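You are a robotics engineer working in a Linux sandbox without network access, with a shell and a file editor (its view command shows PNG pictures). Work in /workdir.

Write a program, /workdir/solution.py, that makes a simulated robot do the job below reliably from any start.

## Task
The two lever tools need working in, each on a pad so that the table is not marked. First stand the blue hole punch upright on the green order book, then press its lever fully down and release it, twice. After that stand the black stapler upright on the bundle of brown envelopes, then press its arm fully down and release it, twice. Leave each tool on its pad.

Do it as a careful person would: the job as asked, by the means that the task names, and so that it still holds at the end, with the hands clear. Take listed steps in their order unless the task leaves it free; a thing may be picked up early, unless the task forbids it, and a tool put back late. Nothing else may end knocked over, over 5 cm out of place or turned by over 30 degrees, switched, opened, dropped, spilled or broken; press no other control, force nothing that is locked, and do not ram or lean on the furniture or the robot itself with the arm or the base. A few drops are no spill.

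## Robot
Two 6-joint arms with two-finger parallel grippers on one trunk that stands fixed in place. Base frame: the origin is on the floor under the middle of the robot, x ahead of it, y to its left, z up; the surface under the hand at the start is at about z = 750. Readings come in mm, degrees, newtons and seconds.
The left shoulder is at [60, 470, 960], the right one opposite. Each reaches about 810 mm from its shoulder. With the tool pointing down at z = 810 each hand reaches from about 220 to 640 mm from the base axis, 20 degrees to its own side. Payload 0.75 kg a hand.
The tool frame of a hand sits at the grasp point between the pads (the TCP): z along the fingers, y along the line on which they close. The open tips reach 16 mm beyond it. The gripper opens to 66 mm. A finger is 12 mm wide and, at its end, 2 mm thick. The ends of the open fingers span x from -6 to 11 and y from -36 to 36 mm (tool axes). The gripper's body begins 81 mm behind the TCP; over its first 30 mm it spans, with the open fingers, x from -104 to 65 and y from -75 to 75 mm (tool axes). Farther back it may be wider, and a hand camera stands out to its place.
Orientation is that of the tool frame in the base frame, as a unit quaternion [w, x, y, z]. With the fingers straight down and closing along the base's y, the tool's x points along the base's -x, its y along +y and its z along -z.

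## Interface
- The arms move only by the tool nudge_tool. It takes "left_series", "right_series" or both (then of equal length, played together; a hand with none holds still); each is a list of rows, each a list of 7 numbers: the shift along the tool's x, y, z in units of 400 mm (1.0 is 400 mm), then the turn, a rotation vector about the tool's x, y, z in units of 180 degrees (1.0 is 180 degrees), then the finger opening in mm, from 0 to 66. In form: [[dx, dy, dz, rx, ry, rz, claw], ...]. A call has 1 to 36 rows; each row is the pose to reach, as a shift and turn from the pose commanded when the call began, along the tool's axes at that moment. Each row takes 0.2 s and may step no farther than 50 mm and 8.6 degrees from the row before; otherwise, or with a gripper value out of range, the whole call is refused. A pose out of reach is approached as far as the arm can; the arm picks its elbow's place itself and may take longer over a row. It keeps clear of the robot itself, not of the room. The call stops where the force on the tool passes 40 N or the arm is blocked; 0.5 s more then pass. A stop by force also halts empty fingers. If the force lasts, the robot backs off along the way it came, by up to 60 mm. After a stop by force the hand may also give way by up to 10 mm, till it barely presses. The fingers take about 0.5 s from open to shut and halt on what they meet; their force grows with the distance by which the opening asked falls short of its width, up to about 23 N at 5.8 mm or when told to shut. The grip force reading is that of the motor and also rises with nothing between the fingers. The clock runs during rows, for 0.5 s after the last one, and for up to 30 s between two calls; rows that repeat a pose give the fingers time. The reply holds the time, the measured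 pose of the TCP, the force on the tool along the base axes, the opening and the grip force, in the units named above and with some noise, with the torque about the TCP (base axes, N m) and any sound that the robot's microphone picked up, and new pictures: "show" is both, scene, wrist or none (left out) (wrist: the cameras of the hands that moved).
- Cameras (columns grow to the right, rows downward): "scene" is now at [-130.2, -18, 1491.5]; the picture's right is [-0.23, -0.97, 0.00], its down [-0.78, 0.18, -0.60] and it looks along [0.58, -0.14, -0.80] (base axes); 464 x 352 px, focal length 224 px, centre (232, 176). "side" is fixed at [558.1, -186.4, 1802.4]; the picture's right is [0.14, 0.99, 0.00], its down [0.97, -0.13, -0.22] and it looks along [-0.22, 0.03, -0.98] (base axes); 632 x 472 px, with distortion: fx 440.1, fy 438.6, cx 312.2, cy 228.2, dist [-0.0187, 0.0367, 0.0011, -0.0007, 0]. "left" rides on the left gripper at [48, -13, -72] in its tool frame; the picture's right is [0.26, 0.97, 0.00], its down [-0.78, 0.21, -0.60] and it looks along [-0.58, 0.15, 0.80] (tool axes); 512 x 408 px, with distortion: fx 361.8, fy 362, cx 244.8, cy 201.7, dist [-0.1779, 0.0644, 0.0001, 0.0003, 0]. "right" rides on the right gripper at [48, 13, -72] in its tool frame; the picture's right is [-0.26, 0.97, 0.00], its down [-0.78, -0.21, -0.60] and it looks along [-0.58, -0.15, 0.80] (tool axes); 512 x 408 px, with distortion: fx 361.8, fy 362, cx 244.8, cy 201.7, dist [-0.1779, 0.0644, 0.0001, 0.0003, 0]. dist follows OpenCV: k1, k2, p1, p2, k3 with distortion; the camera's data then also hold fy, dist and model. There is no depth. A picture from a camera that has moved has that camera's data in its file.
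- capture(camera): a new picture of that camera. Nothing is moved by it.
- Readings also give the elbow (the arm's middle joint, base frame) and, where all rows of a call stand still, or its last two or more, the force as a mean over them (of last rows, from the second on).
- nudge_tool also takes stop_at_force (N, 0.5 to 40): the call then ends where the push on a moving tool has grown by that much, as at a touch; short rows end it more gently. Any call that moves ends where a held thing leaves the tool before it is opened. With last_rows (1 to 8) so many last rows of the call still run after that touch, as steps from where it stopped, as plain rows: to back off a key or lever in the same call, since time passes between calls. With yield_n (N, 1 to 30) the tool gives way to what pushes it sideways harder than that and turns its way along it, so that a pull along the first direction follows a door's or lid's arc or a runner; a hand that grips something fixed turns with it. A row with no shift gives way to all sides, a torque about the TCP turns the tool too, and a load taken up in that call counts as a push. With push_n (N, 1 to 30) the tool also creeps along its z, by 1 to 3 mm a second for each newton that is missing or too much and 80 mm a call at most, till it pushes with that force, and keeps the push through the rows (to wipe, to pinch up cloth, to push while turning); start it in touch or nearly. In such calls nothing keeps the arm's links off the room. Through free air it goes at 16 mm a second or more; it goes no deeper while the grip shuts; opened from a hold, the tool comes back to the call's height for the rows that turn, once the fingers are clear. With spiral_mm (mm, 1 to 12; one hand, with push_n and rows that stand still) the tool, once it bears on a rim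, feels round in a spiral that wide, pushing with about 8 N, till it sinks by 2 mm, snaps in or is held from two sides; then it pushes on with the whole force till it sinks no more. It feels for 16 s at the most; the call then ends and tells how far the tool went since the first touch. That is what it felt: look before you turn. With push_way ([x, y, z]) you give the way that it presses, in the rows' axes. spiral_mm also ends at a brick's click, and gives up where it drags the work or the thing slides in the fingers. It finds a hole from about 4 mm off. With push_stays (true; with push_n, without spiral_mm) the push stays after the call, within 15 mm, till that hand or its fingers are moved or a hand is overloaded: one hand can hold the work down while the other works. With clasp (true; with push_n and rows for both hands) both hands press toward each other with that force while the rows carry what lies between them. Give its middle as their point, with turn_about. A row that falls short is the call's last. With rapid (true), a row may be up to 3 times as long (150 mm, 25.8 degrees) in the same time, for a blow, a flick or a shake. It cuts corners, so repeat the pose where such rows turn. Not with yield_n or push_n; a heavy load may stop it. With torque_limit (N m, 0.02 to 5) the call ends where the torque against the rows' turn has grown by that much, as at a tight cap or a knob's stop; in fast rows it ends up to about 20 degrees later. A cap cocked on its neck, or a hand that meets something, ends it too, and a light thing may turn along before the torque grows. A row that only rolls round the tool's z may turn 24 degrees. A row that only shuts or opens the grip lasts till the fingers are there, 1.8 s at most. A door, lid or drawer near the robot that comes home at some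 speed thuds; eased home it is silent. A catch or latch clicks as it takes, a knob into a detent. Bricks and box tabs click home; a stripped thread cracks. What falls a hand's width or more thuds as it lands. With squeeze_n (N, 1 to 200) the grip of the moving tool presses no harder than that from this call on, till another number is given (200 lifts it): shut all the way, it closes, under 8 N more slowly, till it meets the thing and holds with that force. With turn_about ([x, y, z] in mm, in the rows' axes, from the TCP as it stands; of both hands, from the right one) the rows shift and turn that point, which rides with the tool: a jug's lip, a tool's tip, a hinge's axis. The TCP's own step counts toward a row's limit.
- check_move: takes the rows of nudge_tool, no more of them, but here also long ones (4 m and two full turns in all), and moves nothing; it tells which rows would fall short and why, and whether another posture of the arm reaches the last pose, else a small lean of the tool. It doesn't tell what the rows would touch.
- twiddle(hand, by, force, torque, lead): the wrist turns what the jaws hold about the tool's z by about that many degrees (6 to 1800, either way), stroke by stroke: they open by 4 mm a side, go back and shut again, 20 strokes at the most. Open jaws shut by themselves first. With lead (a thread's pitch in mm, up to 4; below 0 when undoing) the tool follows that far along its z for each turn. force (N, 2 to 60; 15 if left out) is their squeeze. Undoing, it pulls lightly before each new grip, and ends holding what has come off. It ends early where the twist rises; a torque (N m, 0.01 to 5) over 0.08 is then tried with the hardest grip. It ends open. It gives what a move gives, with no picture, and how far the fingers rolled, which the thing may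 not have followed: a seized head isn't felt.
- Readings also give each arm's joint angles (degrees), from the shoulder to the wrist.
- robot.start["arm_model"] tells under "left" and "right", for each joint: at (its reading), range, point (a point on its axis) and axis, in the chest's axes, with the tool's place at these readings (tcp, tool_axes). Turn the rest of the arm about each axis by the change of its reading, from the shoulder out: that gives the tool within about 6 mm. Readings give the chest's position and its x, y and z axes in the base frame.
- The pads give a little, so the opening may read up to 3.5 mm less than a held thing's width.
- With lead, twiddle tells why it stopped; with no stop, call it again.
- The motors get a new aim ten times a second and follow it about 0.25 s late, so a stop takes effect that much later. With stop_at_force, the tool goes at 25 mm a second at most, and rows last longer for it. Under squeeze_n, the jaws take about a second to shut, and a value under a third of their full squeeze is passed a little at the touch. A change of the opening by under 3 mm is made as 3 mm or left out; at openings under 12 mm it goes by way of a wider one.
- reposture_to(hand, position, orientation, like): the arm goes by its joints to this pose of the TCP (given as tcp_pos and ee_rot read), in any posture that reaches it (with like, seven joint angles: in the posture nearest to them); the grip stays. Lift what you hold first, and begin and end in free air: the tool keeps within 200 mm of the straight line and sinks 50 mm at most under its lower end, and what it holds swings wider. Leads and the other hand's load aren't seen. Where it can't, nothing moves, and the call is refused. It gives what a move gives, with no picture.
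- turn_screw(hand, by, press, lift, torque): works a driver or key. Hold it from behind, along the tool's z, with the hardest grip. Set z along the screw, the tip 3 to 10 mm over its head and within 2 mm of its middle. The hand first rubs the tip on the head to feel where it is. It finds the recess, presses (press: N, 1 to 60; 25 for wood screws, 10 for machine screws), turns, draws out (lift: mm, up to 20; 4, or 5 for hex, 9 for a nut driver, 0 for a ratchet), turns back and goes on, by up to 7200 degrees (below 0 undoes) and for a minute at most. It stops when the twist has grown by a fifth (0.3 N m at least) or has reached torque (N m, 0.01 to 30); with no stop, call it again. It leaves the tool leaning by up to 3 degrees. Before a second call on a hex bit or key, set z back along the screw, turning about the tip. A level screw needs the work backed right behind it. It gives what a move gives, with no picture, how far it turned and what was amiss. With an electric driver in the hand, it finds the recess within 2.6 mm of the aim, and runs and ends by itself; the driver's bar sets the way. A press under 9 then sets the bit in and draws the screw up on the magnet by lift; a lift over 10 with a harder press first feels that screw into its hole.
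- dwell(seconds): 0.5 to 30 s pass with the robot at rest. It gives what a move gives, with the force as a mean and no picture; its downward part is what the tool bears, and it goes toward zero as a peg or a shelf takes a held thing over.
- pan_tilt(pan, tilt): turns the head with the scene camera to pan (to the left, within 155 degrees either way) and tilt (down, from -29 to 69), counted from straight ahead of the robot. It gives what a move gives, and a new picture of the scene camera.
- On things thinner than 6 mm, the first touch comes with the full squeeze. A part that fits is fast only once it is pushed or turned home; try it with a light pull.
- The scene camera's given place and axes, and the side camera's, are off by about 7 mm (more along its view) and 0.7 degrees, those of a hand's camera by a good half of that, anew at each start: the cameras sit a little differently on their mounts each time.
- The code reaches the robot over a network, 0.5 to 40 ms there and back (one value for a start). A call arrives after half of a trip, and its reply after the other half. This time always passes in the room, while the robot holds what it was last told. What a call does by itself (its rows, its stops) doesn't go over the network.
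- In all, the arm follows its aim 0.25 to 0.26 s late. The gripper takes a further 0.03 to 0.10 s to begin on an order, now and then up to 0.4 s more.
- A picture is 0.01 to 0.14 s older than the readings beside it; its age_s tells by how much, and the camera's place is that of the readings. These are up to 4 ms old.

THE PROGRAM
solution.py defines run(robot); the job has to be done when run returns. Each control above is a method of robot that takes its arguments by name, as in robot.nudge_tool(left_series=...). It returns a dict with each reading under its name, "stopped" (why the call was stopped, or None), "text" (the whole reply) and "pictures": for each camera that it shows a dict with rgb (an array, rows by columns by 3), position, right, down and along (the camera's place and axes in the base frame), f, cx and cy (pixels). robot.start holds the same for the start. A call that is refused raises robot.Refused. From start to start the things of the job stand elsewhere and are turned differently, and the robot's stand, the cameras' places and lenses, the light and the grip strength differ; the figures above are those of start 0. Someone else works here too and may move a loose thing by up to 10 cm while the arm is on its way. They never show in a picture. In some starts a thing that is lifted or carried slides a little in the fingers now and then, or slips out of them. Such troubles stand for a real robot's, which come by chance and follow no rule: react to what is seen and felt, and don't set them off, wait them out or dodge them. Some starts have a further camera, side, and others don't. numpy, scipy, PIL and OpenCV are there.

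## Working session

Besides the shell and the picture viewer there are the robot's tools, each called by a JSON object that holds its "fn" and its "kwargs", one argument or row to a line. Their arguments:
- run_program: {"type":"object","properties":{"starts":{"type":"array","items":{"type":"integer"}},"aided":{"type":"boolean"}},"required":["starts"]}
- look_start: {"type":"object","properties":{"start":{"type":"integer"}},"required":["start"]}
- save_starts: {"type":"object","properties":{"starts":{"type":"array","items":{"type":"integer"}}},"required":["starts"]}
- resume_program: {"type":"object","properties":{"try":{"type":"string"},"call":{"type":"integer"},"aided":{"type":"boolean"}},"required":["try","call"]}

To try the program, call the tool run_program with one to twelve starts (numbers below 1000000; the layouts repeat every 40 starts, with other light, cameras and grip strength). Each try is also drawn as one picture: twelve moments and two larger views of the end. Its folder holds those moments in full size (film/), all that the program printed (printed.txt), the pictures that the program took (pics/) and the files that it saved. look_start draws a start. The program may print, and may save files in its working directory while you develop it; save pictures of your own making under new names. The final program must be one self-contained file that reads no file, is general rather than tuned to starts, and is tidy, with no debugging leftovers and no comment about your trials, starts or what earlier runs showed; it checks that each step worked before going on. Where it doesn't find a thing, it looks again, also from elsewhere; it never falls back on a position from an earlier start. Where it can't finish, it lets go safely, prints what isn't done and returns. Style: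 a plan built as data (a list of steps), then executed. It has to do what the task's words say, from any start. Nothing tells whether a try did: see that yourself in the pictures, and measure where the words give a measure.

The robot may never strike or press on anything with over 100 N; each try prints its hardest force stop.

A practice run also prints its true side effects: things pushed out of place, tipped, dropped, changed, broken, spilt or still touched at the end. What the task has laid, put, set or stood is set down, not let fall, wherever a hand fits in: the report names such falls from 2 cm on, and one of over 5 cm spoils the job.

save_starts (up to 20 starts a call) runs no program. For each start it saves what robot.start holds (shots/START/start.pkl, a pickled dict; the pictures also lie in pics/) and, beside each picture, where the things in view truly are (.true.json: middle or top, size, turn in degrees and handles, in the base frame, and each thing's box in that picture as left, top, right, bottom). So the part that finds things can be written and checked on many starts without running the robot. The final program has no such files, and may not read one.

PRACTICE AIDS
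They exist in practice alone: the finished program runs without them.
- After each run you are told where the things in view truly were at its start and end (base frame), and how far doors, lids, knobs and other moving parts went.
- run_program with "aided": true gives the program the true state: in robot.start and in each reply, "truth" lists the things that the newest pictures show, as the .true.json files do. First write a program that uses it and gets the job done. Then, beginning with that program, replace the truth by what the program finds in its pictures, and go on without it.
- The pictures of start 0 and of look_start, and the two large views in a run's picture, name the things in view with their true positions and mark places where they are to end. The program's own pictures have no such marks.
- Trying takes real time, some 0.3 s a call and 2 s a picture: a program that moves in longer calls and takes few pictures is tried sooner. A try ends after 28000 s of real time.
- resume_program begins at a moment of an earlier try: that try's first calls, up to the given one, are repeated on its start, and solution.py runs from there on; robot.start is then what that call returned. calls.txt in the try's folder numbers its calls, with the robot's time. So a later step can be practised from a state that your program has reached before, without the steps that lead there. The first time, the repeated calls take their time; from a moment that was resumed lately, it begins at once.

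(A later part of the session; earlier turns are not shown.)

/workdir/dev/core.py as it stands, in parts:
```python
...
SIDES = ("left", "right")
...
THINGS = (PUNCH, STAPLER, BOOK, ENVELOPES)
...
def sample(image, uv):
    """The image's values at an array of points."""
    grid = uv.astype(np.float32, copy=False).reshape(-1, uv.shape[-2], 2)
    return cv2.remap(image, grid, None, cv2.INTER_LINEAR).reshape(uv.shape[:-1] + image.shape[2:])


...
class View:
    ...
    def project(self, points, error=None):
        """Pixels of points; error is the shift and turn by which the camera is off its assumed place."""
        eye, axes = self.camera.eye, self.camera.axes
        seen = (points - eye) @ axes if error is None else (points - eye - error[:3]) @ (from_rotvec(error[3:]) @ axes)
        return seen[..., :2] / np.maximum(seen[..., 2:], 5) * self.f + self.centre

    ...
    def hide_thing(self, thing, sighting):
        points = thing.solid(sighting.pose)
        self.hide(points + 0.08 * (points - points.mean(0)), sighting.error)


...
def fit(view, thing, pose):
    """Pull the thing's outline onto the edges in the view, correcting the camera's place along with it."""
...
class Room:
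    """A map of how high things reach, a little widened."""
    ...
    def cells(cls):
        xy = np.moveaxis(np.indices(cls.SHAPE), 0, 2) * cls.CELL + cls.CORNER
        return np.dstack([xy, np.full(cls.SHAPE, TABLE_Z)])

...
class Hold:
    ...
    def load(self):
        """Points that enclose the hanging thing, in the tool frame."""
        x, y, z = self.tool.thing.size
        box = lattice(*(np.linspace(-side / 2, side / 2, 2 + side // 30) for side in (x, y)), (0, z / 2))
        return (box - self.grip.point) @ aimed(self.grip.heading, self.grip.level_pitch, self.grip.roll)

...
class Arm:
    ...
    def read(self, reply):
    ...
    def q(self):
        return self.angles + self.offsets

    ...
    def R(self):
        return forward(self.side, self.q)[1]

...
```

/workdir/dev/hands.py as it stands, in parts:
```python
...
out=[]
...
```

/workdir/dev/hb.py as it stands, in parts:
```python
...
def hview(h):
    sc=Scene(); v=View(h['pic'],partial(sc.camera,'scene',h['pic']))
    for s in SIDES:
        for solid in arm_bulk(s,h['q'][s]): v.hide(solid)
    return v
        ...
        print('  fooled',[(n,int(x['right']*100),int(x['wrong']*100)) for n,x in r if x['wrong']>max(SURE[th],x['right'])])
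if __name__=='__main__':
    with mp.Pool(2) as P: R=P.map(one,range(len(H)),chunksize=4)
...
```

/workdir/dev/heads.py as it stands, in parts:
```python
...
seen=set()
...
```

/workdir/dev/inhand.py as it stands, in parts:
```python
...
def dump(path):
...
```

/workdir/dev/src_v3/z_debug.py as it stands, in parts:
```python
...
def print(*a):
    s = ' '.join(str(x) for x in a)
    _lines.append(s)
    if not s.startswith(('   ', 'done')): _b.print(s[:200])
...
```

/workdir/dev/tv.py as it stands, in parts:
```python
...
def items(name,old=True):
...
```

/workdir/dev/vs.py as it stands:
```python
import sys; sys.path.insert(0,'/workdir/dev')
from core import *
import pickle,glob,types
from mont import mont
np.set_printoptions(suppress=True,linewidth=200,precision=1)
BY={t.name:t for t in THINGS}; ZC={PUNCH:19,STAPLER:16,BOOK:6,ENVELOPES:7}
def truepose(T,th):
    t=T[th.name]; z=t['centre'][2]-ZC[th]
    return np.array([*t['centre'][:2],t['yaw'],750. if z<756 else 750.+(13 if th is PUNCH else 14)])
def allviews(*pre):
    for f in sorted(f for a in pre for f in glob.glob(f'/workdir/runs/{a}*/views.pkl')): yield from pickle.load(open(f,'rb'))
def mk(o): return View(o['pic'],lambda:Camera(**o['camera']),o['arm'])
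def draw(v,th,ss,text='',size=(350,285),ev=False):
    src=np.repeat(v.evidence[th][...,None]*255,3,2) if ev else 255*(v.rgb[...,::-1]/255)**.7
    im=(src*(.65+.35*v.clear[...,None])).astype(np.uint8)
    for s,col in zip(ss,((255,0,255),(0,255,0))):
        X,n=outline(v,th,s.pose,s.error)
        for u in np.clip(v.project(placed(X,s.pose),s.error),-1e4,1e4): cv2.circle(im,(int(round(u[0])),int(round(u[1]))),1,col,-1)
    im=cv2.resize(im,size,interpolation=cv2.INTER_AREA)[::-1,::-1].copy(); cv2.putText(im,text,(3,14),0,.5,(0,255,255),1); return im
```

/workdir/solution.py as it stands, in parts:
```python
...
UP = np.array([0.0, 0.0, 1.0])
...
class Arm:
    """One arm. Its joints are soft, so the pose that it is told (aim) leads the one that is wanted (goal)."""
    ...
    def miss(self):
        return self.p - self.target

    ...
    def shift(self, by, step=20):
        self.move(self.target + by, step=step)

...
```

View /workdir/dev/m.png

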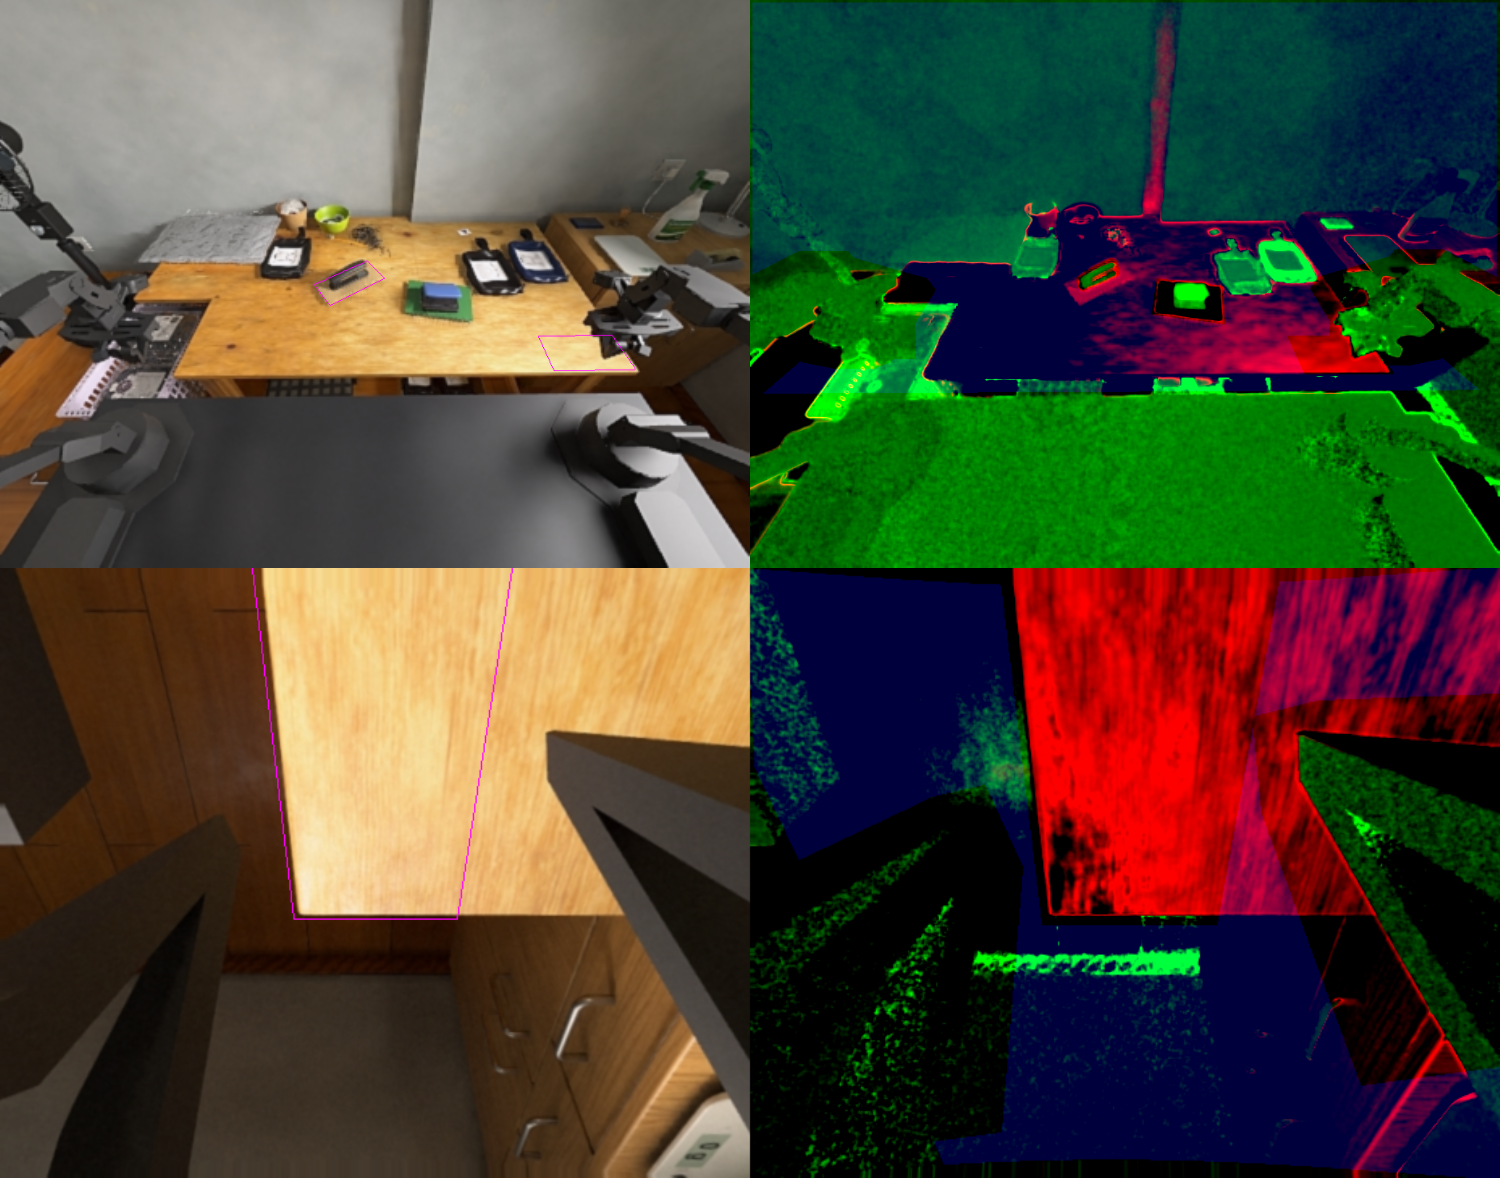

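```bash
cd /workdir/dev; cat heads.py; echo ----; cat hands.py; cat ed.py; python - <<'E'
import pickle, numpy as np
a=pickle.load(open('/workdir/runs/023_start1107/log.pkl','rb'))
im=a[5][2]['pictures']['scene']['rgb']
for y in range(200,252,8): print(y, [tuple(int(v) for v in im[y,x]) for x in range(290,400,20)])
H=pickle.load(open('heads.pkl','rb')); print(len(H)); V=pickle.load(open('hands.pkl','rb')); print(len(V))
E
```

```text
# collects head pictures with the truth and the arms' angles
import sys; sys.path.insert(0,'/workdir/dev')
import pickle,glob,json,numpy as np
from core import MIRROR,SIDES
out=[]
def q(r): return {s:np.delete(r[s+'_joint angles'],2)*MIRROR[s] for s in SIDES}
for f in sorted(glob.glob('/workdir/shots/*/start.pkl')):
    s=pickle.load(open(f,'rb')); j=json.load(open(f.replace('start.pkl','pics/000_scene.true.json')))
    j=j if isinstance(j,list) else j.get('things',j)
    out.append(dict(name='s'+f.split('/')[-2],pic=s['pictures']['scene'],q=q(s),truth={t['name']:t for t in j}))
seen=set()
for f in sorted(glob.glob('/workdir/runs/0[1-9][0-9]_*/log.pkl'),reverse=True):
    n=f.split('/')[-2]; st=n.split('start')[1]
    if st in seen: continue
    L=pickle.load(open(f,'rb'))
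    for name,kw,r in L:
        if name=='pan_tilt' and not isinstance(r,str) and r.get('truth'):
            seen.add(st); out.append(dict(name='r'+st,pic=r['pictures']['scene'],q=q(r),truth={t['name']:t for t in r['truth']})); break
pickle.dump(out,open('heads.pkl','wb')); print(len(out))
----
# collects hand pictures from the logs, with the truth
import sys; sys.path.insert(0,'/workdir/dev')
import pickle,glob,re,numpy as np
from core import MIRROR
out=[]
for f in sorted(glob.glob('/workdir/runs/01[2-9]_*/log.pkl')):
    n=f.split('/')[-2]; L=pickle.load(open(f,'rb')); D=open(f.replace('log.pkl','debug.txt')).read().split('   PIC call ')
    after={int(d.split()[0]):d for d in D[1:]}
    for i,(name,kw,r) in enumerate(L[:330]):
        if name=='capture' and r.get('truth'):
            side=kw['camera']; p=L[i-1][2]; lines=after[i].split('\n')[1:]
            what=lines[0].split('[')[0].strip() if lines else ''
            out.append(dict(name='%s_%s/%d'%(n[:3],n.split('start')[1],i),side=side,pic=r['pictures'][side],what=what,inspect=any('   inspect' in l for l in lines),
                 angles=np.delete(p[side+'_joint angles'],2)*MIRROR[side],tcp=np.array(p[side+'_tcp_pos']),width=p[side+'_gripper_width'],truth={t['name']:t for t in r['truth']}))
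sel=[o for o in out if o['what'].startswith('look bundle') or o['what'].startswith('look order') or o['inspect'] or o['what'].startswith('look') and (o['pic']['rgb'][...,0]>250).mean()>.25]
pickle.dump(sel,open('hands.pkl','wb')); print(len(out),len(sel))
def edit(p,pairs):
    p='/workdir/src/'+p; s=open(p).read()
    for a,b in pairs:
        if isinstance(a,tuple):
            i=s.index(a[0]); j=s.index(a[1],i) if a[1] else len(s); s=s[:i]+b+s[j:]
        else:
            assert s.count(a)==1,(p,a,s.count(a)); s=s.replace(a,b)
    open(p,'w').write(s)
200 [(160, 206, 157), (233, 222, 154), (241, 237, 174), (241, 228, 159), (236, 207, 151), (44, 35, 22)]
208 [(247, 253, 196), (238, 246, 194), (240, 239, 178), (248, 235, 165), (63, 50, 43), (57, 53, 59)]
216 [(243, 255, 209), (241, 250, 195), (245, 255, 208), (243, 251, 200), (34, 24, 8), (248, 238, 180)]
224 [(243, 254, 201), (242, 255, 224), (242, 249, 195), (242, 255, 218), (253, 255, 213), (244, 242, 188)]
232 [(241, 254, 225), (242, 255, 237), (242, 255, 218), (241, 255, 230), (241, 255, 231), (242, 248, 201)]
240 [(241, 255, 222), (243, 255, 241), (242, 255, 240), (240, 253, 251), (240, 253, 222), (244, 255, 243)]
248 [(255, 255, 224), (255, 255, 212), (232, 216, 173), (211, 188, 147), (176, 155, 115), (149, 130, 94)]
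184
309
```

```bash
cd /workdir/dev; cp core.py core_v4.py; rm -rf src_v4; cp -r ../src src_v4; cp ../solution.py solution_v4.py
python - <<'E'
import re
s=open('heads.py').read()
s=s.replace("pickle.dump(out,open('heads.pkl'","""seen=set()
for f in sorted(glob.glob('/workdir/runs/0[1-9][0-9]_*/log.pkl'),reverse=True):
    n=f.split('/')[-2]; st=n.split('start')[1]
    if st in seen or int(n[:3])<15: continue
    L=pickle.load(open(f,'rb'))
    for name,kw,r in L[150:]:
        if name=='pan_tilt' and not isinstance(r,str) and r.get('truth') and all(abs(r[s+'_tcp_pos'][1])>440 for s in SIDES):
            T={t['name']:t for t in r['truth']}
            if 'stapler' in T and T['stapler']['centre'][2]>775:
                seen.add(st); out.append(dict(name='e'+st,pic=r['pictures']['scene'],q=q(r),truth=T)); break
pickle.dump(out,open('heads.pkl'""")
open('heads.py','w').write(s)
s=open('hands.py').read().replace("glob.glob('/workdir/runs/01[2-9]_*/log.pkl')","glob.glob('/workdir/runs/01[2-9]_*/log.pkl')+glob.glob('/workdir/runs/02[2-9]_*/log.pkl')")
s=s.replace("enumerate(L[:330])","enumerate(L[:(225 if n=='023_start1109' else 330)])")
open('hands.py','w').write(s)
E
python heads.py; python hands.py
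cat > cl.py <<'E'
from vs import *
from hb import hview, H
import multiprocessing as mp
def one(k):
    cv2.setNumThreads(1); h=H[k]; v=hview(h)
    for th in THINGS:
        if th.name in h['truth']:
            s=fit(v,th,truepose(h['truth'],th)); v.hide_thing(th,s)
    uv=v.project(Room.cells())
    other=(sample(v.wood,uv)<0.5)&(sample(v.clear,uv)>0)
    return cv2.morphologyEx(other.astype(np.uint8),cv2.MORPH_OPEN,np.ones((4,4),np.uint8))
if __name__=='__main__':
    ks=[k for k,h in enumerate(H) if h['name'][0]=='r']
    with mp.Pool(2) as P: R=P.map(one,ks)
    c=Room.cells(); m=(c[...,0]>310)&(c[...,0]<450)&(c[...,1]>-480)&(c[...,1]<280)
    a=sorted(((int((r*m).sum()),H[k]['name'],i) for i,(k,r) in enumerate(zip(ks,R))),reverse=True)
    print(len(a),[x[:2] for x in a[:25]])
    ims=[cv2.putText(np.dstack([R[i][::-1,::-1][40:170,40:300]*200]*3).astype(np.uint8).copy(),n,(3,125),0,.45,(0,255,255),1) for _,n,i in a[:20]]
    cv2.imwrite('m.png',np.vstack([np.hstack(ims[j:j+5]) for j in range(0,20,5)]))
E
python cl.py
```

```text
261
1591 422
85 [(1512, 'r1097'), (451, 'r1107'), (387, 'r1061'), (155, 'r17'), (99, 'r100'), (0, 'r98'), (0, 'r96'), (0, 'r94'), (0, 'r93'), (0, 'r92'), (0, 'r91'), (0, 'r90'), (0, 'r9'), (0, 'r89'), (0, 'r88'), (0, 'r87'), (0, 'r86'), (0, 'r85'), (0, 'r84'), (0, 'r83'), (0, 'r82'), (0, 'r81'), (0, 'r80'), (0, 'r8'), (0, 'r7')]
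```

View /workdir/dev/m.png

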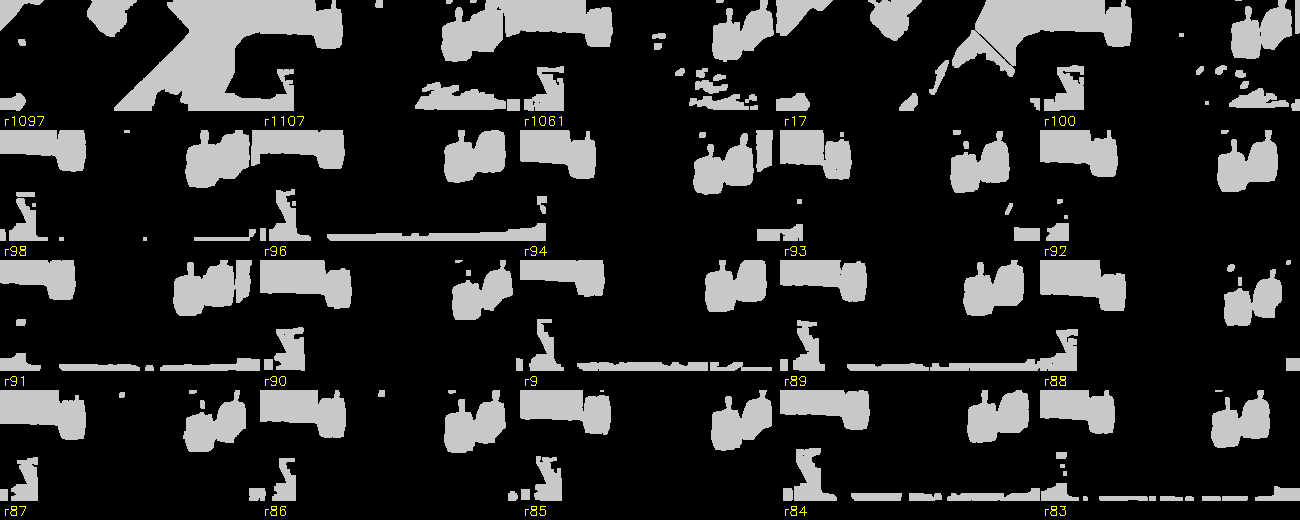

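```bash
cd /workdir/runs; python - <<'E'
import glob,re
rows=[]
for f in sorted(glob.glob('01[5-9]_*/debug.txt')+glob.glob('02[2-9]_*/debug.txt')):
    L=open(f).read().split('\n'); last=None
    for l in L:
        if l.startswith('   plan'): last=l
        if l.startswith('   closed') and last and ' z ' in last:
            w=last.split(); z=[float(x) for x in last.split(' z ')[1].strip('[] ').split()]
            goal=last.split('[')[1].split(']')[0].split()
            rows.append((f.split('/')[0], 'punch' if float(l.split()[1])<33 else 'stap', w[2], int(w[3]), z))
for r in rows:
    if r[1]=='punch' and (max(r[4])>30 or r[4][0]>14 or r[3]>44) or r[1]=='stap' and max(r[4])>41: print(r)
import collections
print(collections.Counter((r[1],r[3]) for r in rows))
E
```

```text
('015_start17', 'punch', '180', 90, [40.0, 40.0, 40.0, 40.0, 40.0, 40.0])
('015_start29', 'punch', '90', 17, [29.0, 29.0])
('015_start29', 'punch', '180', 40, [20.0, 20.0, 26.0, 40.0, 40.0, 40.0])
('015_start30', 'punch', '90', 54, [13.0, 13.0, 13.0, 13.0, 29.0, 29.0, 29.0, 29.0])
('015_start31', 'stap', '0', 55, [61.0, 40.0, 20.0, 26.0, 40.0, 40.0, 40.0, 40.0])
('015_start33', 'punch', '111', 24, [15.0, 29.0, 29.0, 29.0, 29.0, 29.0])
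('015_start37', 'punch', '90', 64, [13.0, 13.0, 13.0, 13.0, 29.0, 29.0, 29.0, 29.0, 29.0])
('015_start38', 'punch', '90', 33, [26.0, 13.0, 13.0, 13.0, 13.0, 16.0, 29.0, 29.0, 29.0, 29.0])
('015_start38', 'punch', '0', 75, [20.0, 33.0, 40.0, 40.0, 40.0, 40.0, 40.0, 40.0, 40.0, 40.0])
('016_start81', 'punch', '111', 54, [13.0, 13.0, 13.0, 13.0, 29.0, 29.0, 29.0, 29.0, 29.0, 29.0])
('016_start83', 'punch', '90', 17, [21.0, 29.0, 29.0, 29.0, 29.0, 29.0])
('016_start84', 'punch', '90', 17, [51.0, 51.0, 31.0, 29.0, 29.0, 29.0, 29.0])
('016_start84', 'punch', '0', 65, [20.0, 20.0, 33.0, 40.0, 40.0, 40.0])
('016_start87', 'punch', '90', 54, [13.0, 13.0, 13.0, 13.0, 13.0, 21.0, 29.0, 29.0, 29.0, 29.0, 29.0, 29.0, 29.0])
('016_start88', 'punch', '111', 54, [13.0, 13.0, 29.0, 29.0, 29.0, 29.0, 29.0, 29.0])
('017_start100', 'punch', '90', 33, [51.0, 51.0, 51.0, 51.0, 51.0, 51.0, 51.0, 44.0])
('017_start100', 'punch', '180', 75, [20.0, 20.0, 20.0, 20.0, 20.0, 20.0])
('017_start100', 'stap', '0', 75, [54.0, 61.0, 61.0, 63.0, 84.0, 105.0, 112.0, 112.0, 112.0])
('017_start103', 'punch', '90', 54, [13.0, 13.0, 29.0, 29.0, 29.0, 29.0, 29.0, 29.0, 29.0, 29.0])
('017_start104', 'punch', '90', 64, [13.0, 13.0, 13.0, 13.0, 13.0, 17.0, 29.0, 29.0, 29.0, 29.0])
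('017_start104', 'punch', '180', 55, [20.0, 20.0, 40.0, 40.0, 40.0, 40.0])
('017_start104', 'punch', '111', 24, [29.0, 29.0, 29.0])
('017_start105', 'punch', '111', 54, [13.0, 13.0, 13.0, 13.0, 13.0, 13.0, 24.0, 29.0, 29.0, 29.0, 29.0, 29.0])
('017_start89', 'punch', '0', 90, [61.0, 61.0, 61.0, 47.0, 26.0, 20.0, 20.0, 20.0, 20.0, 20.0, 20.0, 20.0, 20.0])
('017_start93', 'punch', '90', 64, [21.0, 13.0, 13.0, 13.0, 29.0, 29.0, 29.0, 29.0, 29.0])
('017_start93', 'punch', '90', 54, [13.0, 13.0, 20.0, 29.0, 29.0, 29.0, 29.0])
('017_start93', 'punch', '0', 90, [20.0, 20.0, 40.0, 40.0, 40.0, 40.0, 40.0])
('017_start94', 'punch', '90', 17, [29.0, 29.0])
('017_start94', 'punch', '180', 65, [20.0, 20.0, 20.0, 20.0, 40.0, 40.0, 40.0])
('017_start96', 'stap', '180', 55, [61.0, 47.0, 33.0, 40.0, 40.0, 40.0, 40.0, 40.0])
('022_start100', 'punch', '69', 44, [36.0, 21.0, 33.0, 39.0, 37.0, 33.0, 29.0])
('022_start1016', 'stap', '180', 55, [61.0, 40.0, 26.0, 40.0, 40.0, 40.0, 40.0, 40.0])
('022_start1025', 'punch', '111', 54, [13.0, 13.0, 13.0, 13.0, 13.0, 13.0, 13.0, 29.0, 29.0, 29.0, 29.0, 29.0])
('022_start1028', 'punch', '180', 90, [26.0, 40.0, 40.0, 40.0, 40.0])
('022_start1038', 'punch', '90', 17, [29.0, 29.0, 29.0, 29.0, 29.0])
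('022_start1038', 'punch', '0', 75, [20.0, 33.0, 40.0, 40.0, 40.0, 40.0, 40.0, 40.0, 40.0, 40.0])
('022_start1061', 'punch', '90', 44, [18.0, 43.0, 51.0, 51.0, 51.0, 32.0, 29.0])
('023_start1089', 'punch', '90', 17, [14.0, 37.0, 51.0, 51.0, 51.0, 51.0, 51.0])
('023_start1089', 'punch', '0', 90, [61.0, 61.0, 61.0, 61.0, 47.0, 26.0, 20.0, 20.0, 20.0, 20.0, 20.0, 20.0, 20.0])
('023_start1090', 'punch', '0', 75, [20.0, 20.0, 20.0, 20.0, 20.0, 20.0, 20.0])
('023_start1097', 'punch', '180', 90, [40.0, 40.0, 40.0, 40.0, 40.0, 40.0])
('023_start1099', 'punch', '180', 75, [20.0, 26.0, 40.0, 40.0, 40.0, 40.0, 40.0])
('023_start1106', 'punch', '69', 54, [13.0, 13.0, 13.0, 13.0, 13.0, 21.0, 27.0, 28.0, 29.0, 29.0, 29.0])
('023_start1106', 'punch', '180', 90, [26.0, 40.0, 40.0, 40.0])
('023_start1107', 'punch', '90', 44, [38.0, 31.0, 24.0, 20.0, 23.0, 29.0, 29.0, 29.0, 29.0, 29.0])
('023_start1109', 'punch', '111', 44, [26.0, 19.0, 25.0, 29.0, 29.0, 29.0])
('023_start1110', 'punch', '0', 65, [20.0, 33.0, 40.0, 40.0, 40.0, 40.0])
('023_start1111', 'punch', '90', 54, [18.0, 13.0, 13.0, 20.0, 29.0, 29.0, 29.0, 29.0])
Counter({('punch', 17): 17, ('punch', 44): 14, ('punch', 24): 11, ('punch', 54): 10, ('stap', 40): 10, ('stap', 65): 9, ('stap', 55): 9, ('stap', 47): 8, ('stap', 32): 8, ('punch', 33): 7, ('punch', 90): 7, ('punch', 75): 5, ('punch', 64): 3, ('punch', 65): 3, ('stap', 75): 3, ('stap', 64): 3, ('stap', 43): 2, ('punch', 40): 1, ('punch', 55): 1})
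```

```bash
cd /workdir; sed -n '36,46p' runs/023_start1107/calls.txt | cut -c1-200; cat src/x_exp.py | head -50; grep -B1 -A3 closed runs/017_start105/debug.txt | head -20; grep -B1 -A3 closed runs/012_start17/debug.txt | head
```

```text
36 57.1 s reposture_to
37 58.3 s reposture_to
38 59.3 s pan_tilt
39 68.7 s reposture_to
40 70.6 s reposture_to
41 72.0 s pan_tilt
42 76.8 s pan_tilt
43 81.2 s pan_tilt
44 85.1 s reposture_to
45 87.0 s reposture_to
46 88.2 s reposture_to

def take(job, carry):
    hold, tool = carry.hold, carry.hold.tool
    p, R = hold.grip.on(job.poses[tool.thing])
    way = p - np.outer((0, RUN_UP / 2, RUN_UP), R[:, 2])
    job.go(hold.side, follow(hold.side, way, np.array([R] * 3), carry.q)[-1])
    arm = job.arm
    print('   pre', arm.miss.round(1))
    arm.grip(tool.opening)
    job.robot.capture(camera=arm.side)
    arm.move(p, R, step=12)
    print('   at', arm.miss.round(1))
    arm.grip(0)
    print('   closed', arm.width, arm.miss.round(1))
    job.robot.capture(camera=arm.side)
    arm.weight = tool.weight
def wander(job, tool):
    carry = job.prepare_grip(tool)
    take(job, carry)
    arm = job.arm
    lift = 20 * UP * (tool is STAPLER_TOOL)
    arm.move(carry.p[0] + lift, step=10)
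    print('   lifted', arm.width, arm.miss.round(1))
    job.robot.capture(camera=arm.side)
    n = len(carry.p); cuts = np.linspace(0, n, 4).astype(int)
    for back in (0, 1, 0):
        P, R = (carry.p[::-1], carry.R[::-1]) if back else (carry.p, carry.R)
        for a, b in zip(cuts, cuts[1:]):
            arm.glide(P[a:b] + lift, R[a:b])
            print('   leg', arm.width, arm.miss.round(1))
            job.robot.capture(camera=arm.side)
    for k in range(int((22 + lift[2] + 10) / 4)):
        arm.shift(-4 * UP); print('      down', arm.miss.round(1), arm.push)
    arm.weight = 0
    job.poses[tool.thing] = carry.goal
    arm.grip(tool.opening); arm.move(arm.p - RUN_UP * arm.R[:, 2], step=14)
def recover(job):
    job.robot.capture(camera=job.arm.side); job.robot.capture(camera='scene')
    job.arm.weight = 0; job.arm.grip(66); job.arm.move(job.arm.p - RUN_UP * job.arm.R[:, 2] + 20 * UP)
def run(robot):
    job = Job(robot); job.survey()
    for tool in (STAPLER_TOOL, PUNCH_TOOL):
        try: wander(job, tool)
        except Setback as e:
            print('setback', tool.thing.name, str(e)[:70]); recover(job)
    job.rest(); robot.capture(camera='scene')
      creep [-0.1  0.5  0.1]
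   closed 31.4 [-0.6 -0.9  0.2]
   !! call 50 nudge_tool 72.3 [] stopped in row 5 (right hand): the held thing left the tool; the commanded pose is now the measured one
setback (stand the hole punch on the order book): stopped in row 5 (right hand): the held thing left the tool; the commanded pose is now the measured one
      down 856.8748215907435 [-0.   0.1  3.4] 2.4
--
      creep [ 0.3 -0.5 -0.2]
   closed 15.5 [-0.3 -1.5  1.9]
   lifted 9.0 [-0.5 -2.5 -0. ]
   carried 9.1 [-2.8 -0.6 -0.2]
   PIC call 83 125.9 ['scene'] hole 428,-232,796 -174 t7 | orde 618,-155,756 77 t0 | stap 325,258,766 -69 t0 | bund 540,106,757 -73 t0
--
      creep [-1.1  0.3 -1.9]
   closed 33.0 [-0.  -0.4 -1.6]
   lifted 33.0 [-0.5 -0.   0.8]
   carried 33.0 [-2.1 -0.1 -1.8]
   PIC call 190 250.4 ['scene'] hole 628,-150,782 -103 t0 | orde 619,-154,756 77 t0 | stap 389,210,792 -70 t1 | bund 540,106,757 -73 t0
      creep [ 0.6  0.4 -0.1]
   closed 21.5 [ 1.7 -1.8  2.3]
   lifted 9.0 [-3.  -1.5 -0.1]
   !! call 29 nudge_tool 51.2 [] stopped in row 7 (left hand): the held thing left the tool; the commanded pose is now the measured one
setback (stand the hole punch on the order book): stopped in row 7 (left hand): the held thing left the tool; the commanded pose is now the measured one
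--
      creep [-0.8 -0.2 -0.1]
   closed 13.8 [-1.8 -1.5  1.8]
   lifted 9.0 [-3.3 -2.6 -0.2]
   carried 9.0 [-1.6  0.3 -1.4]
```

```bash
cd /workdir; cat dev/core_v4.py > solution.py; cat >> solution.py <<'E'
def run(robot):
    arm = Arm(robot, "right"); arm.opening = 0; arm.weight = 0.93
    try:
        arm.shift(53 * UP, step=10); print("lifted", arm.width, arm.tcp, arm.miss.round(1))
        robot.capture(camera="scene")
        for k in range(6):
            arm.shift([14, -5, 0]); print("on", arm.width, arm.tcp)
        for k in range(3):
            arm.shift([0, 0, 5]); print("up", arm.width, arm.tcp)
    except Setback as e:
        print(e, arm.tcp)
    robot.dwell(seconds=2)
E
```

```text
(no output)
```

{"fn": "resume_program", "kwargs": {
  "try": "023_start1107",
  "call": 33,
  "aided": true
}}

```text
start 1107: the program ran to its end; ended at 64 s after 12 calls; force stops 0; side effects: hole punch lever is still touched; picture: runs/024_start1107/film.png
truly, at the start (base frame, mm): hole punch middle [319.0, -130.0, 769.0], turned 31.0 degrees; order book middle [551.0, -222.0, 756.0], turned -79.0 degrees; hole punch lever middle [324.0, -139.0, 808.0], turned to -0.0 degrees (shut 0.0, open 16.0); stapler middle [294.0, 101.0, 766.0], turned -33.0 degrees; bundle of envelopes middle [590.0, 82.0, 757.0], turned -90.0 degrees; stapler arm middle [295.0, 100.0, 791.0], turned to -0.0 degrees (shut 0.0, open 9.0); wave pouch middle [622.0, -431.0, 759.0], its own corners [[505.0, -360.0, 762.0], [509.0, -506.0, 766.0], [552.0, -527.0, 762.0], [806.0, -418.0, 762.0]], 96% lying open
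truly, at the end (base frame, mm): hole punch middle [410.0, -171.0, 817.0], turned 30.0 degrees; order book middle [551.0, -222.0, 756.0], turned -79.0 degrees; hole punch lever middle [404.0, -161.0, 855.0], turned to -0.0 degrees (shut 0.0, open 16.0); stapler middle [294.0, 101.0, 766.0], turned -33.0 degrees; bundle of envelopes middle [590.0, 82.0, 757.0], turned -90.0 degrees; stapler arm middle [295.0, 100.0, 791.0], turned to -0.0 degrees (shut 0.0, open 9.0); wave pouch middle [622.0, -431.0, 759.0], its own corners [[505.0, -360.0, 762.0], [509.0, -506.0, 766.0], [552.0, -527.0, 762.0], [806.0, -418.0, 762.0]], 96% lying open; tag cord middle [751.0, -30.0, 751.0]; tag cord middle [762.0, -51.0, 751.0]; tag cord middle [763.0, -17.0, 753.0]; tag cord middle [782.0, -18.0, 754.0]; tag cord middle [783.0, -19.0, 752.0]; tag cord middle [796.0, -8.0, 755.0]; tag cord middle [798.0, -9.0, 757.0]; tag cord middle [798.0, 5.0, 752.0]
truly, parts that move: hole punch lever turns from 0 (shut) to 16 (open) degrees: -0 at the start, -0 to -0 on the way, -0 at the end; stapler arm turns from 0 (shut) to 9 (open) degrees: -0 at the start, -0 to -0 on the way, -0 at the end
lifted 8.9 [ 343.5 -154.8  878.2] [-0.8  1.   3. ]
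on 8.9 [ 357.2 -160.5  875.6]
on 9.2 [ 371.9 -166.1  876.1]
on 9.2 [ 385.  -171.   876.1]
on 9.2 [ 400.  -176.1  875.2]
on 9.2 [ 412.8 -181.4  874.4]
on 9.2 [ 427.5 -186.3  874.6]
up 9.2 [ 427.9 -185.9  883.3]
up 9.2 [ 428.3 -186.   887. ]
up 9.2 [ 428.  -186.1  892.8]
```

```bash
cd /workdir; python - <<'E'
import pickle
log=pickle.load(open('/workdir/runs/023_start1107/log.pkl','rb'))
rows=log[34][1]['right_series']
open('solution.py','w').write('''
def run(robot):
    r = robot.nudge_tool(right_series=%r)
    print(r["stopped"], r["right_tcp_pos"], r["right_gripper_width"])
    for k in range(3):
        r = robot.dwell(seconds=2); print(r["right_gripper_width"])
''' % rows)
E
```

```text
(no output)
```

{"fn": "resume_program", "kwargs": {
  "try": "023_start1107",
  "call": 33
}}

```text
start 1107: the program ran to its end; ended at 59 s after 4 calls; force stops 0; side effects: hole punch lever is still touched; picture: runs/025_start1107/film.png
truly, at the start (base frame, mm): hole punch middle [319.0, -130.0, 769.0], turned 31.0 degrees; order book middle [551.0, -222.0, 756.0], turned -79.0 degrees; hole punch lever middle [324.0, -139.0, 808.0], turned to -0.0 degrees (shut 0.0, open 16.0); stapler middle [294.0, 101.0, 766.0], turned -33.0 degrees; bundle of envelopes middle [590.0, 82.0, 757.0], turned -90.0 degrees; stapler arm middle [295.0, 100.0, 791.0], turned to -0.0 degrees (shut 0.0, open 9.0); wave pouch middle [622.0, -431.0, 759.0], its own corners [[505.0, -360.0, 762.0], [509.0, -506.0, 766.0], [552.0, -527.0, 762.0], [806.0, -418.0, 762.0]], 96% lying open
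truly, at the end (base frame, mm): hole punch middle [333.0, -148.0, 835.0], turned 31.0 degrees; order book middle [551.0, -222.0, 756.0], turned -79.0 degrees; hole punch lever middle [328.0, -140.0, 874.0], turned to -0.0 degrees (shut 0.0, open 16.0); stapler middle [294.0, 101.0, 766.0], turned -33.0 degrees; bundle of envelopes middle [590.0, 82.0, 757.0], turned -90.0 degrees; stapler arm middle [295.0, 100.0, 791.0], turned to -0.0 degrees (shut 0.0, open 9.0); wave pouch middle [622.0, -431.0, 759.0], its own corners [[505.0, -360.0, 762.0], [509.0, -506.0, 766.0], [552.0, -527.0, 762.0], [806.0, -418.0, 762.0]], 96% lying open
truly, parts that move: hole punch lever turns from 0 (shut) to 16 (open) degrees: -0 at the start, -0 to -0 on the way, -0 at the end; stapler arm turns from 0 (shut) to 9 (open) degrees: -0 at the start, -0 to -0 on the way, -0 at the end
None [343.4, -155.3, 896.1] 8.9
8.9
8.9
8.9
```

```bash
cd /workdir; cat dev/core_v4.py > solution.py; cat >> solution.py <<'E'
def run(robot):
    side = min(SIDES, key=lambda s: robot.start[s + "_gripper_width"])
    arm = Arm(robot, side); arm.opening = 0; arm.weight = 0.93
    pitch = -math.degrees(math.asin(arm.R[2, 2]))
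    rise = 108.4 * math.sin(math.radians(39 + pitch - 14.5)) - 68 + 13 + EXTRA
    try:
        arm.shift(rise * UP, step=10); print(round(pitch), round(rise), "lifted", arm.width, arm.tcp)
        r = robot.nudge_tool(**{side + "_series": [[0] * 7] * 8}, squeeze_n=1)
        print(r["stopped"], r[side + "_gripper_width"], r.get("heard"))
        r = robot.dwell(seconds=2); print(r[side + "_gripper_width"], r.get("heard"))
    except Setback as e:
        print(e, arm.tcp)
EXTRA = 25
E
for r in 023_start1106 017_start104 017_start93 023_start1111; do python - <<E
import pickle
log=pickle.load(open('/workdir/runs/$r/log.pkl','rb'))
print('$r',[(i,l[2]['right_gripper_width'],l[2]['left_gripper_width']) for i,l in enumerate(log) if l[0]=='nudge_tool' and not isinstance(l[2],str) and any(v[-1][6]==0 and len(v)==4 for k,v in l[1].items()) and 12<min(l[2]['right_gripper_width'],l[2]['left_gripper_width'])][:2])
E
done
```

```text
023_start1106 [(48, 20.5, 65.9)]
017_start104 [(33, 30.7, 65.9)]
017_start93 [(63, 26.5, 66.0)]
023_start1111 [(60, 27.0, 66.0)]
```

{"fn": "resume_program", "kwargs": {
  "try": "023_start1107",
  "call": 33
}}

```text
start 1107: the program ran to its end; ended at 57 s after 3 calls; force stops 0; side effects: hole punch lever is still touched; picture: runs/026_start1107/film.png
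truly, at the start (base frame, mm): hole punch middle [319.0, -130.0, 769.0], turned 31.0 degrees; order book middle [551.0, -222.0, 756.0], turned -79.0 degrees; hole punch lever middle [324.0, -139.0, 808.0], turned to -0.0 degrees (shut 0.0, open 16.0); stapler middle [294.0, 101.0, 766.0], turned -33.0 degrees; bundle of envelopes middle [590.0, 82.0, 757.0], turned -90.0 degrees; stapler arm middle [295.0, 100.0, 791.0], turned to -0.0 degrees (shut 0.0, open 9.0); wave pouch middle [622.0, -431.0, 759.0], its own corners [[505.0, -360.0, 762.0], [509.0, -506.0, 766.0], [552.0, -527.0, 762.0], [806.0, -418.0, 762.0]], 96% lying open
truly, at the end (base frame, mm): hole punch middle [334.0, -149.0, 833.0], turned 30.0 degrees; order book middle [551.0, -222.0, 756.0], turned -79.0 degrees; hole punch lever middle [329.0, -140.0, 872.0], turned to -0.0 degrees (shut 0.0, open 16.0); stapler middle [294.0, 101.0, 766.0], turned -33.0 degrees; bundle of envelopes middle [590.0, 82.0, 757.0], turned -90.0 degrees; stapler arm middle [295.0, 100.0, 791.0], turned to -0.0 degrees (shut 0.0, open 9.0); wave pouch middle [622.0, -431.0, 759.0], its own corners [[505.0, -360.0, 762.0], [509.0, -506.0, 766.0], [552.0, -527.0, 762.0], [806.0, -418.0, 762.0]], 96% lying open
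truly, parts that move: hole punch lever turns from 0 (shut) to 16 (open) degrees: -0 at the start, -0 to -0 on the way, -0 at the end; stapler arm turns from 0 (shut) to 9 (open) degrees: -0 at the start, -0 to -0 on the way, -0 at the end
42 70 lifted 8.9 [ 344.  -154.6  895.2]
None 9.6 None
9.6 None
```

```bash
cd /workdir; cat dev/core_v4.py > solution.py; cat >> solution.py <<'E'
def run(robot):
    side = min(SIDES, key=lambda s: robot.start[s + "_gripper_width"])
    arm = Arm(robot, side); arm.opening = 0; arm.weight = 0.93
    pitch = -math.degrees(math.asin(arm.R[2, 2]))
    rise = 108.4 * math.sin(math.radians(39 + pitch - 14.5)) - 68 + 20 + EXTRA
    try:
        arm.shift(rise * UP, step=10); print(round(pitch), round(rise), "lifted", arm.width, arm.tcp)
        r = robot.nudge_tool(**{side + "_series": [[0] * 6 + [OPEN]] * 8})
        print(r["stopped"], r[side + "_gripper_width"], r.get("heard"))
        r = robot.dwell(seconds=2); print(r[side + "_gripper_width"], r.get("heard"))
    except Setback as e:
        print(e, arm.tcp)
EXTRA, OPEN = 25, 22
E
```

```text
(no output)
```

{"fn": "resume_program", "kwargs": {
  "try": "023_start1107",
  "call": 33
}}

```text
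start 1107: the program ran to its end; ended at 57 s after 3 calls; force stops 0; side effects: hole punch was dropped, not set down; hole punch was let fall 6 cm into its place; picture: runs/027_start1107/film.png
truly, at the start (base frame, mm): hole punch middle [319.0, -130.0, 769.0], turned 31.0 degrees; order book middle [551.0, -222.0, 756.0], turned -79.0 degrees; hole punch lever middle [324.0, -139.0, 808.0], turned to -0.0 degrees (shut 0.0, open 16.0); stapler middle [294.0, 101.0, 766.0], turned -33.0 degrees; bundle of envelopes middle [590.0, 82.0, 757.0], turned -90.0 degrees; stapler arm middle [295.0, 100.0, 791.0], turned to -0.0 degrees (shut 0.0, open 9.0); wave pouch middle [622.0, -431.0, 759.0], its own corners [[505.0, -360.0, 762.0], [509.0, -506.0, 766.0], [552.0, -527.0, 762.0], [806.0, -418.0, 762.0]], 96% lying open
truly, at the end (base frame, mm): hole punch middle [355.0, -192.0, 769.0], turned 29.0 degrees; order book middle [551.0, -222.0, 756.0], turned -79.0 degrees; hole punch lever middle [360.0, -202.0, 808.0], turned to -0.0 degrees (shut 0.0, open 16.0); stapler middle [294.0, 101.0, 766.0], turned -33.0 degrees; bundle of envelopes middle [590.0, 82.0, 757.0], turned -90.0 degrees; stapler arm middle [295.0, 100.0, 791.0], turned to -0.0 degrees (shut 0.0, open 9.0); wave pouch middle [622.0, -431.0, 759.0], its own corners [[505.0, -360.0, 762.0], [509.0, -506.0, 766.0], [552.0, -527.0, 762.0], [806.0, -418.0, 762.0]], 96% lying open
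truly, parts that move: hole punch lever turns from 0 (shut) to 16 (open) degrees: -0 at the start, -0 to -0 on the way, -0 at the end; stapler arm turns from 0 (shut) to 9 (open) degrees: -0 at the start, -0 to -0 on the way, -0 at the end
42 77 lifted 8.9 [ 344.  -154.6  902.1]
None 21.8 None
21.8 None
```

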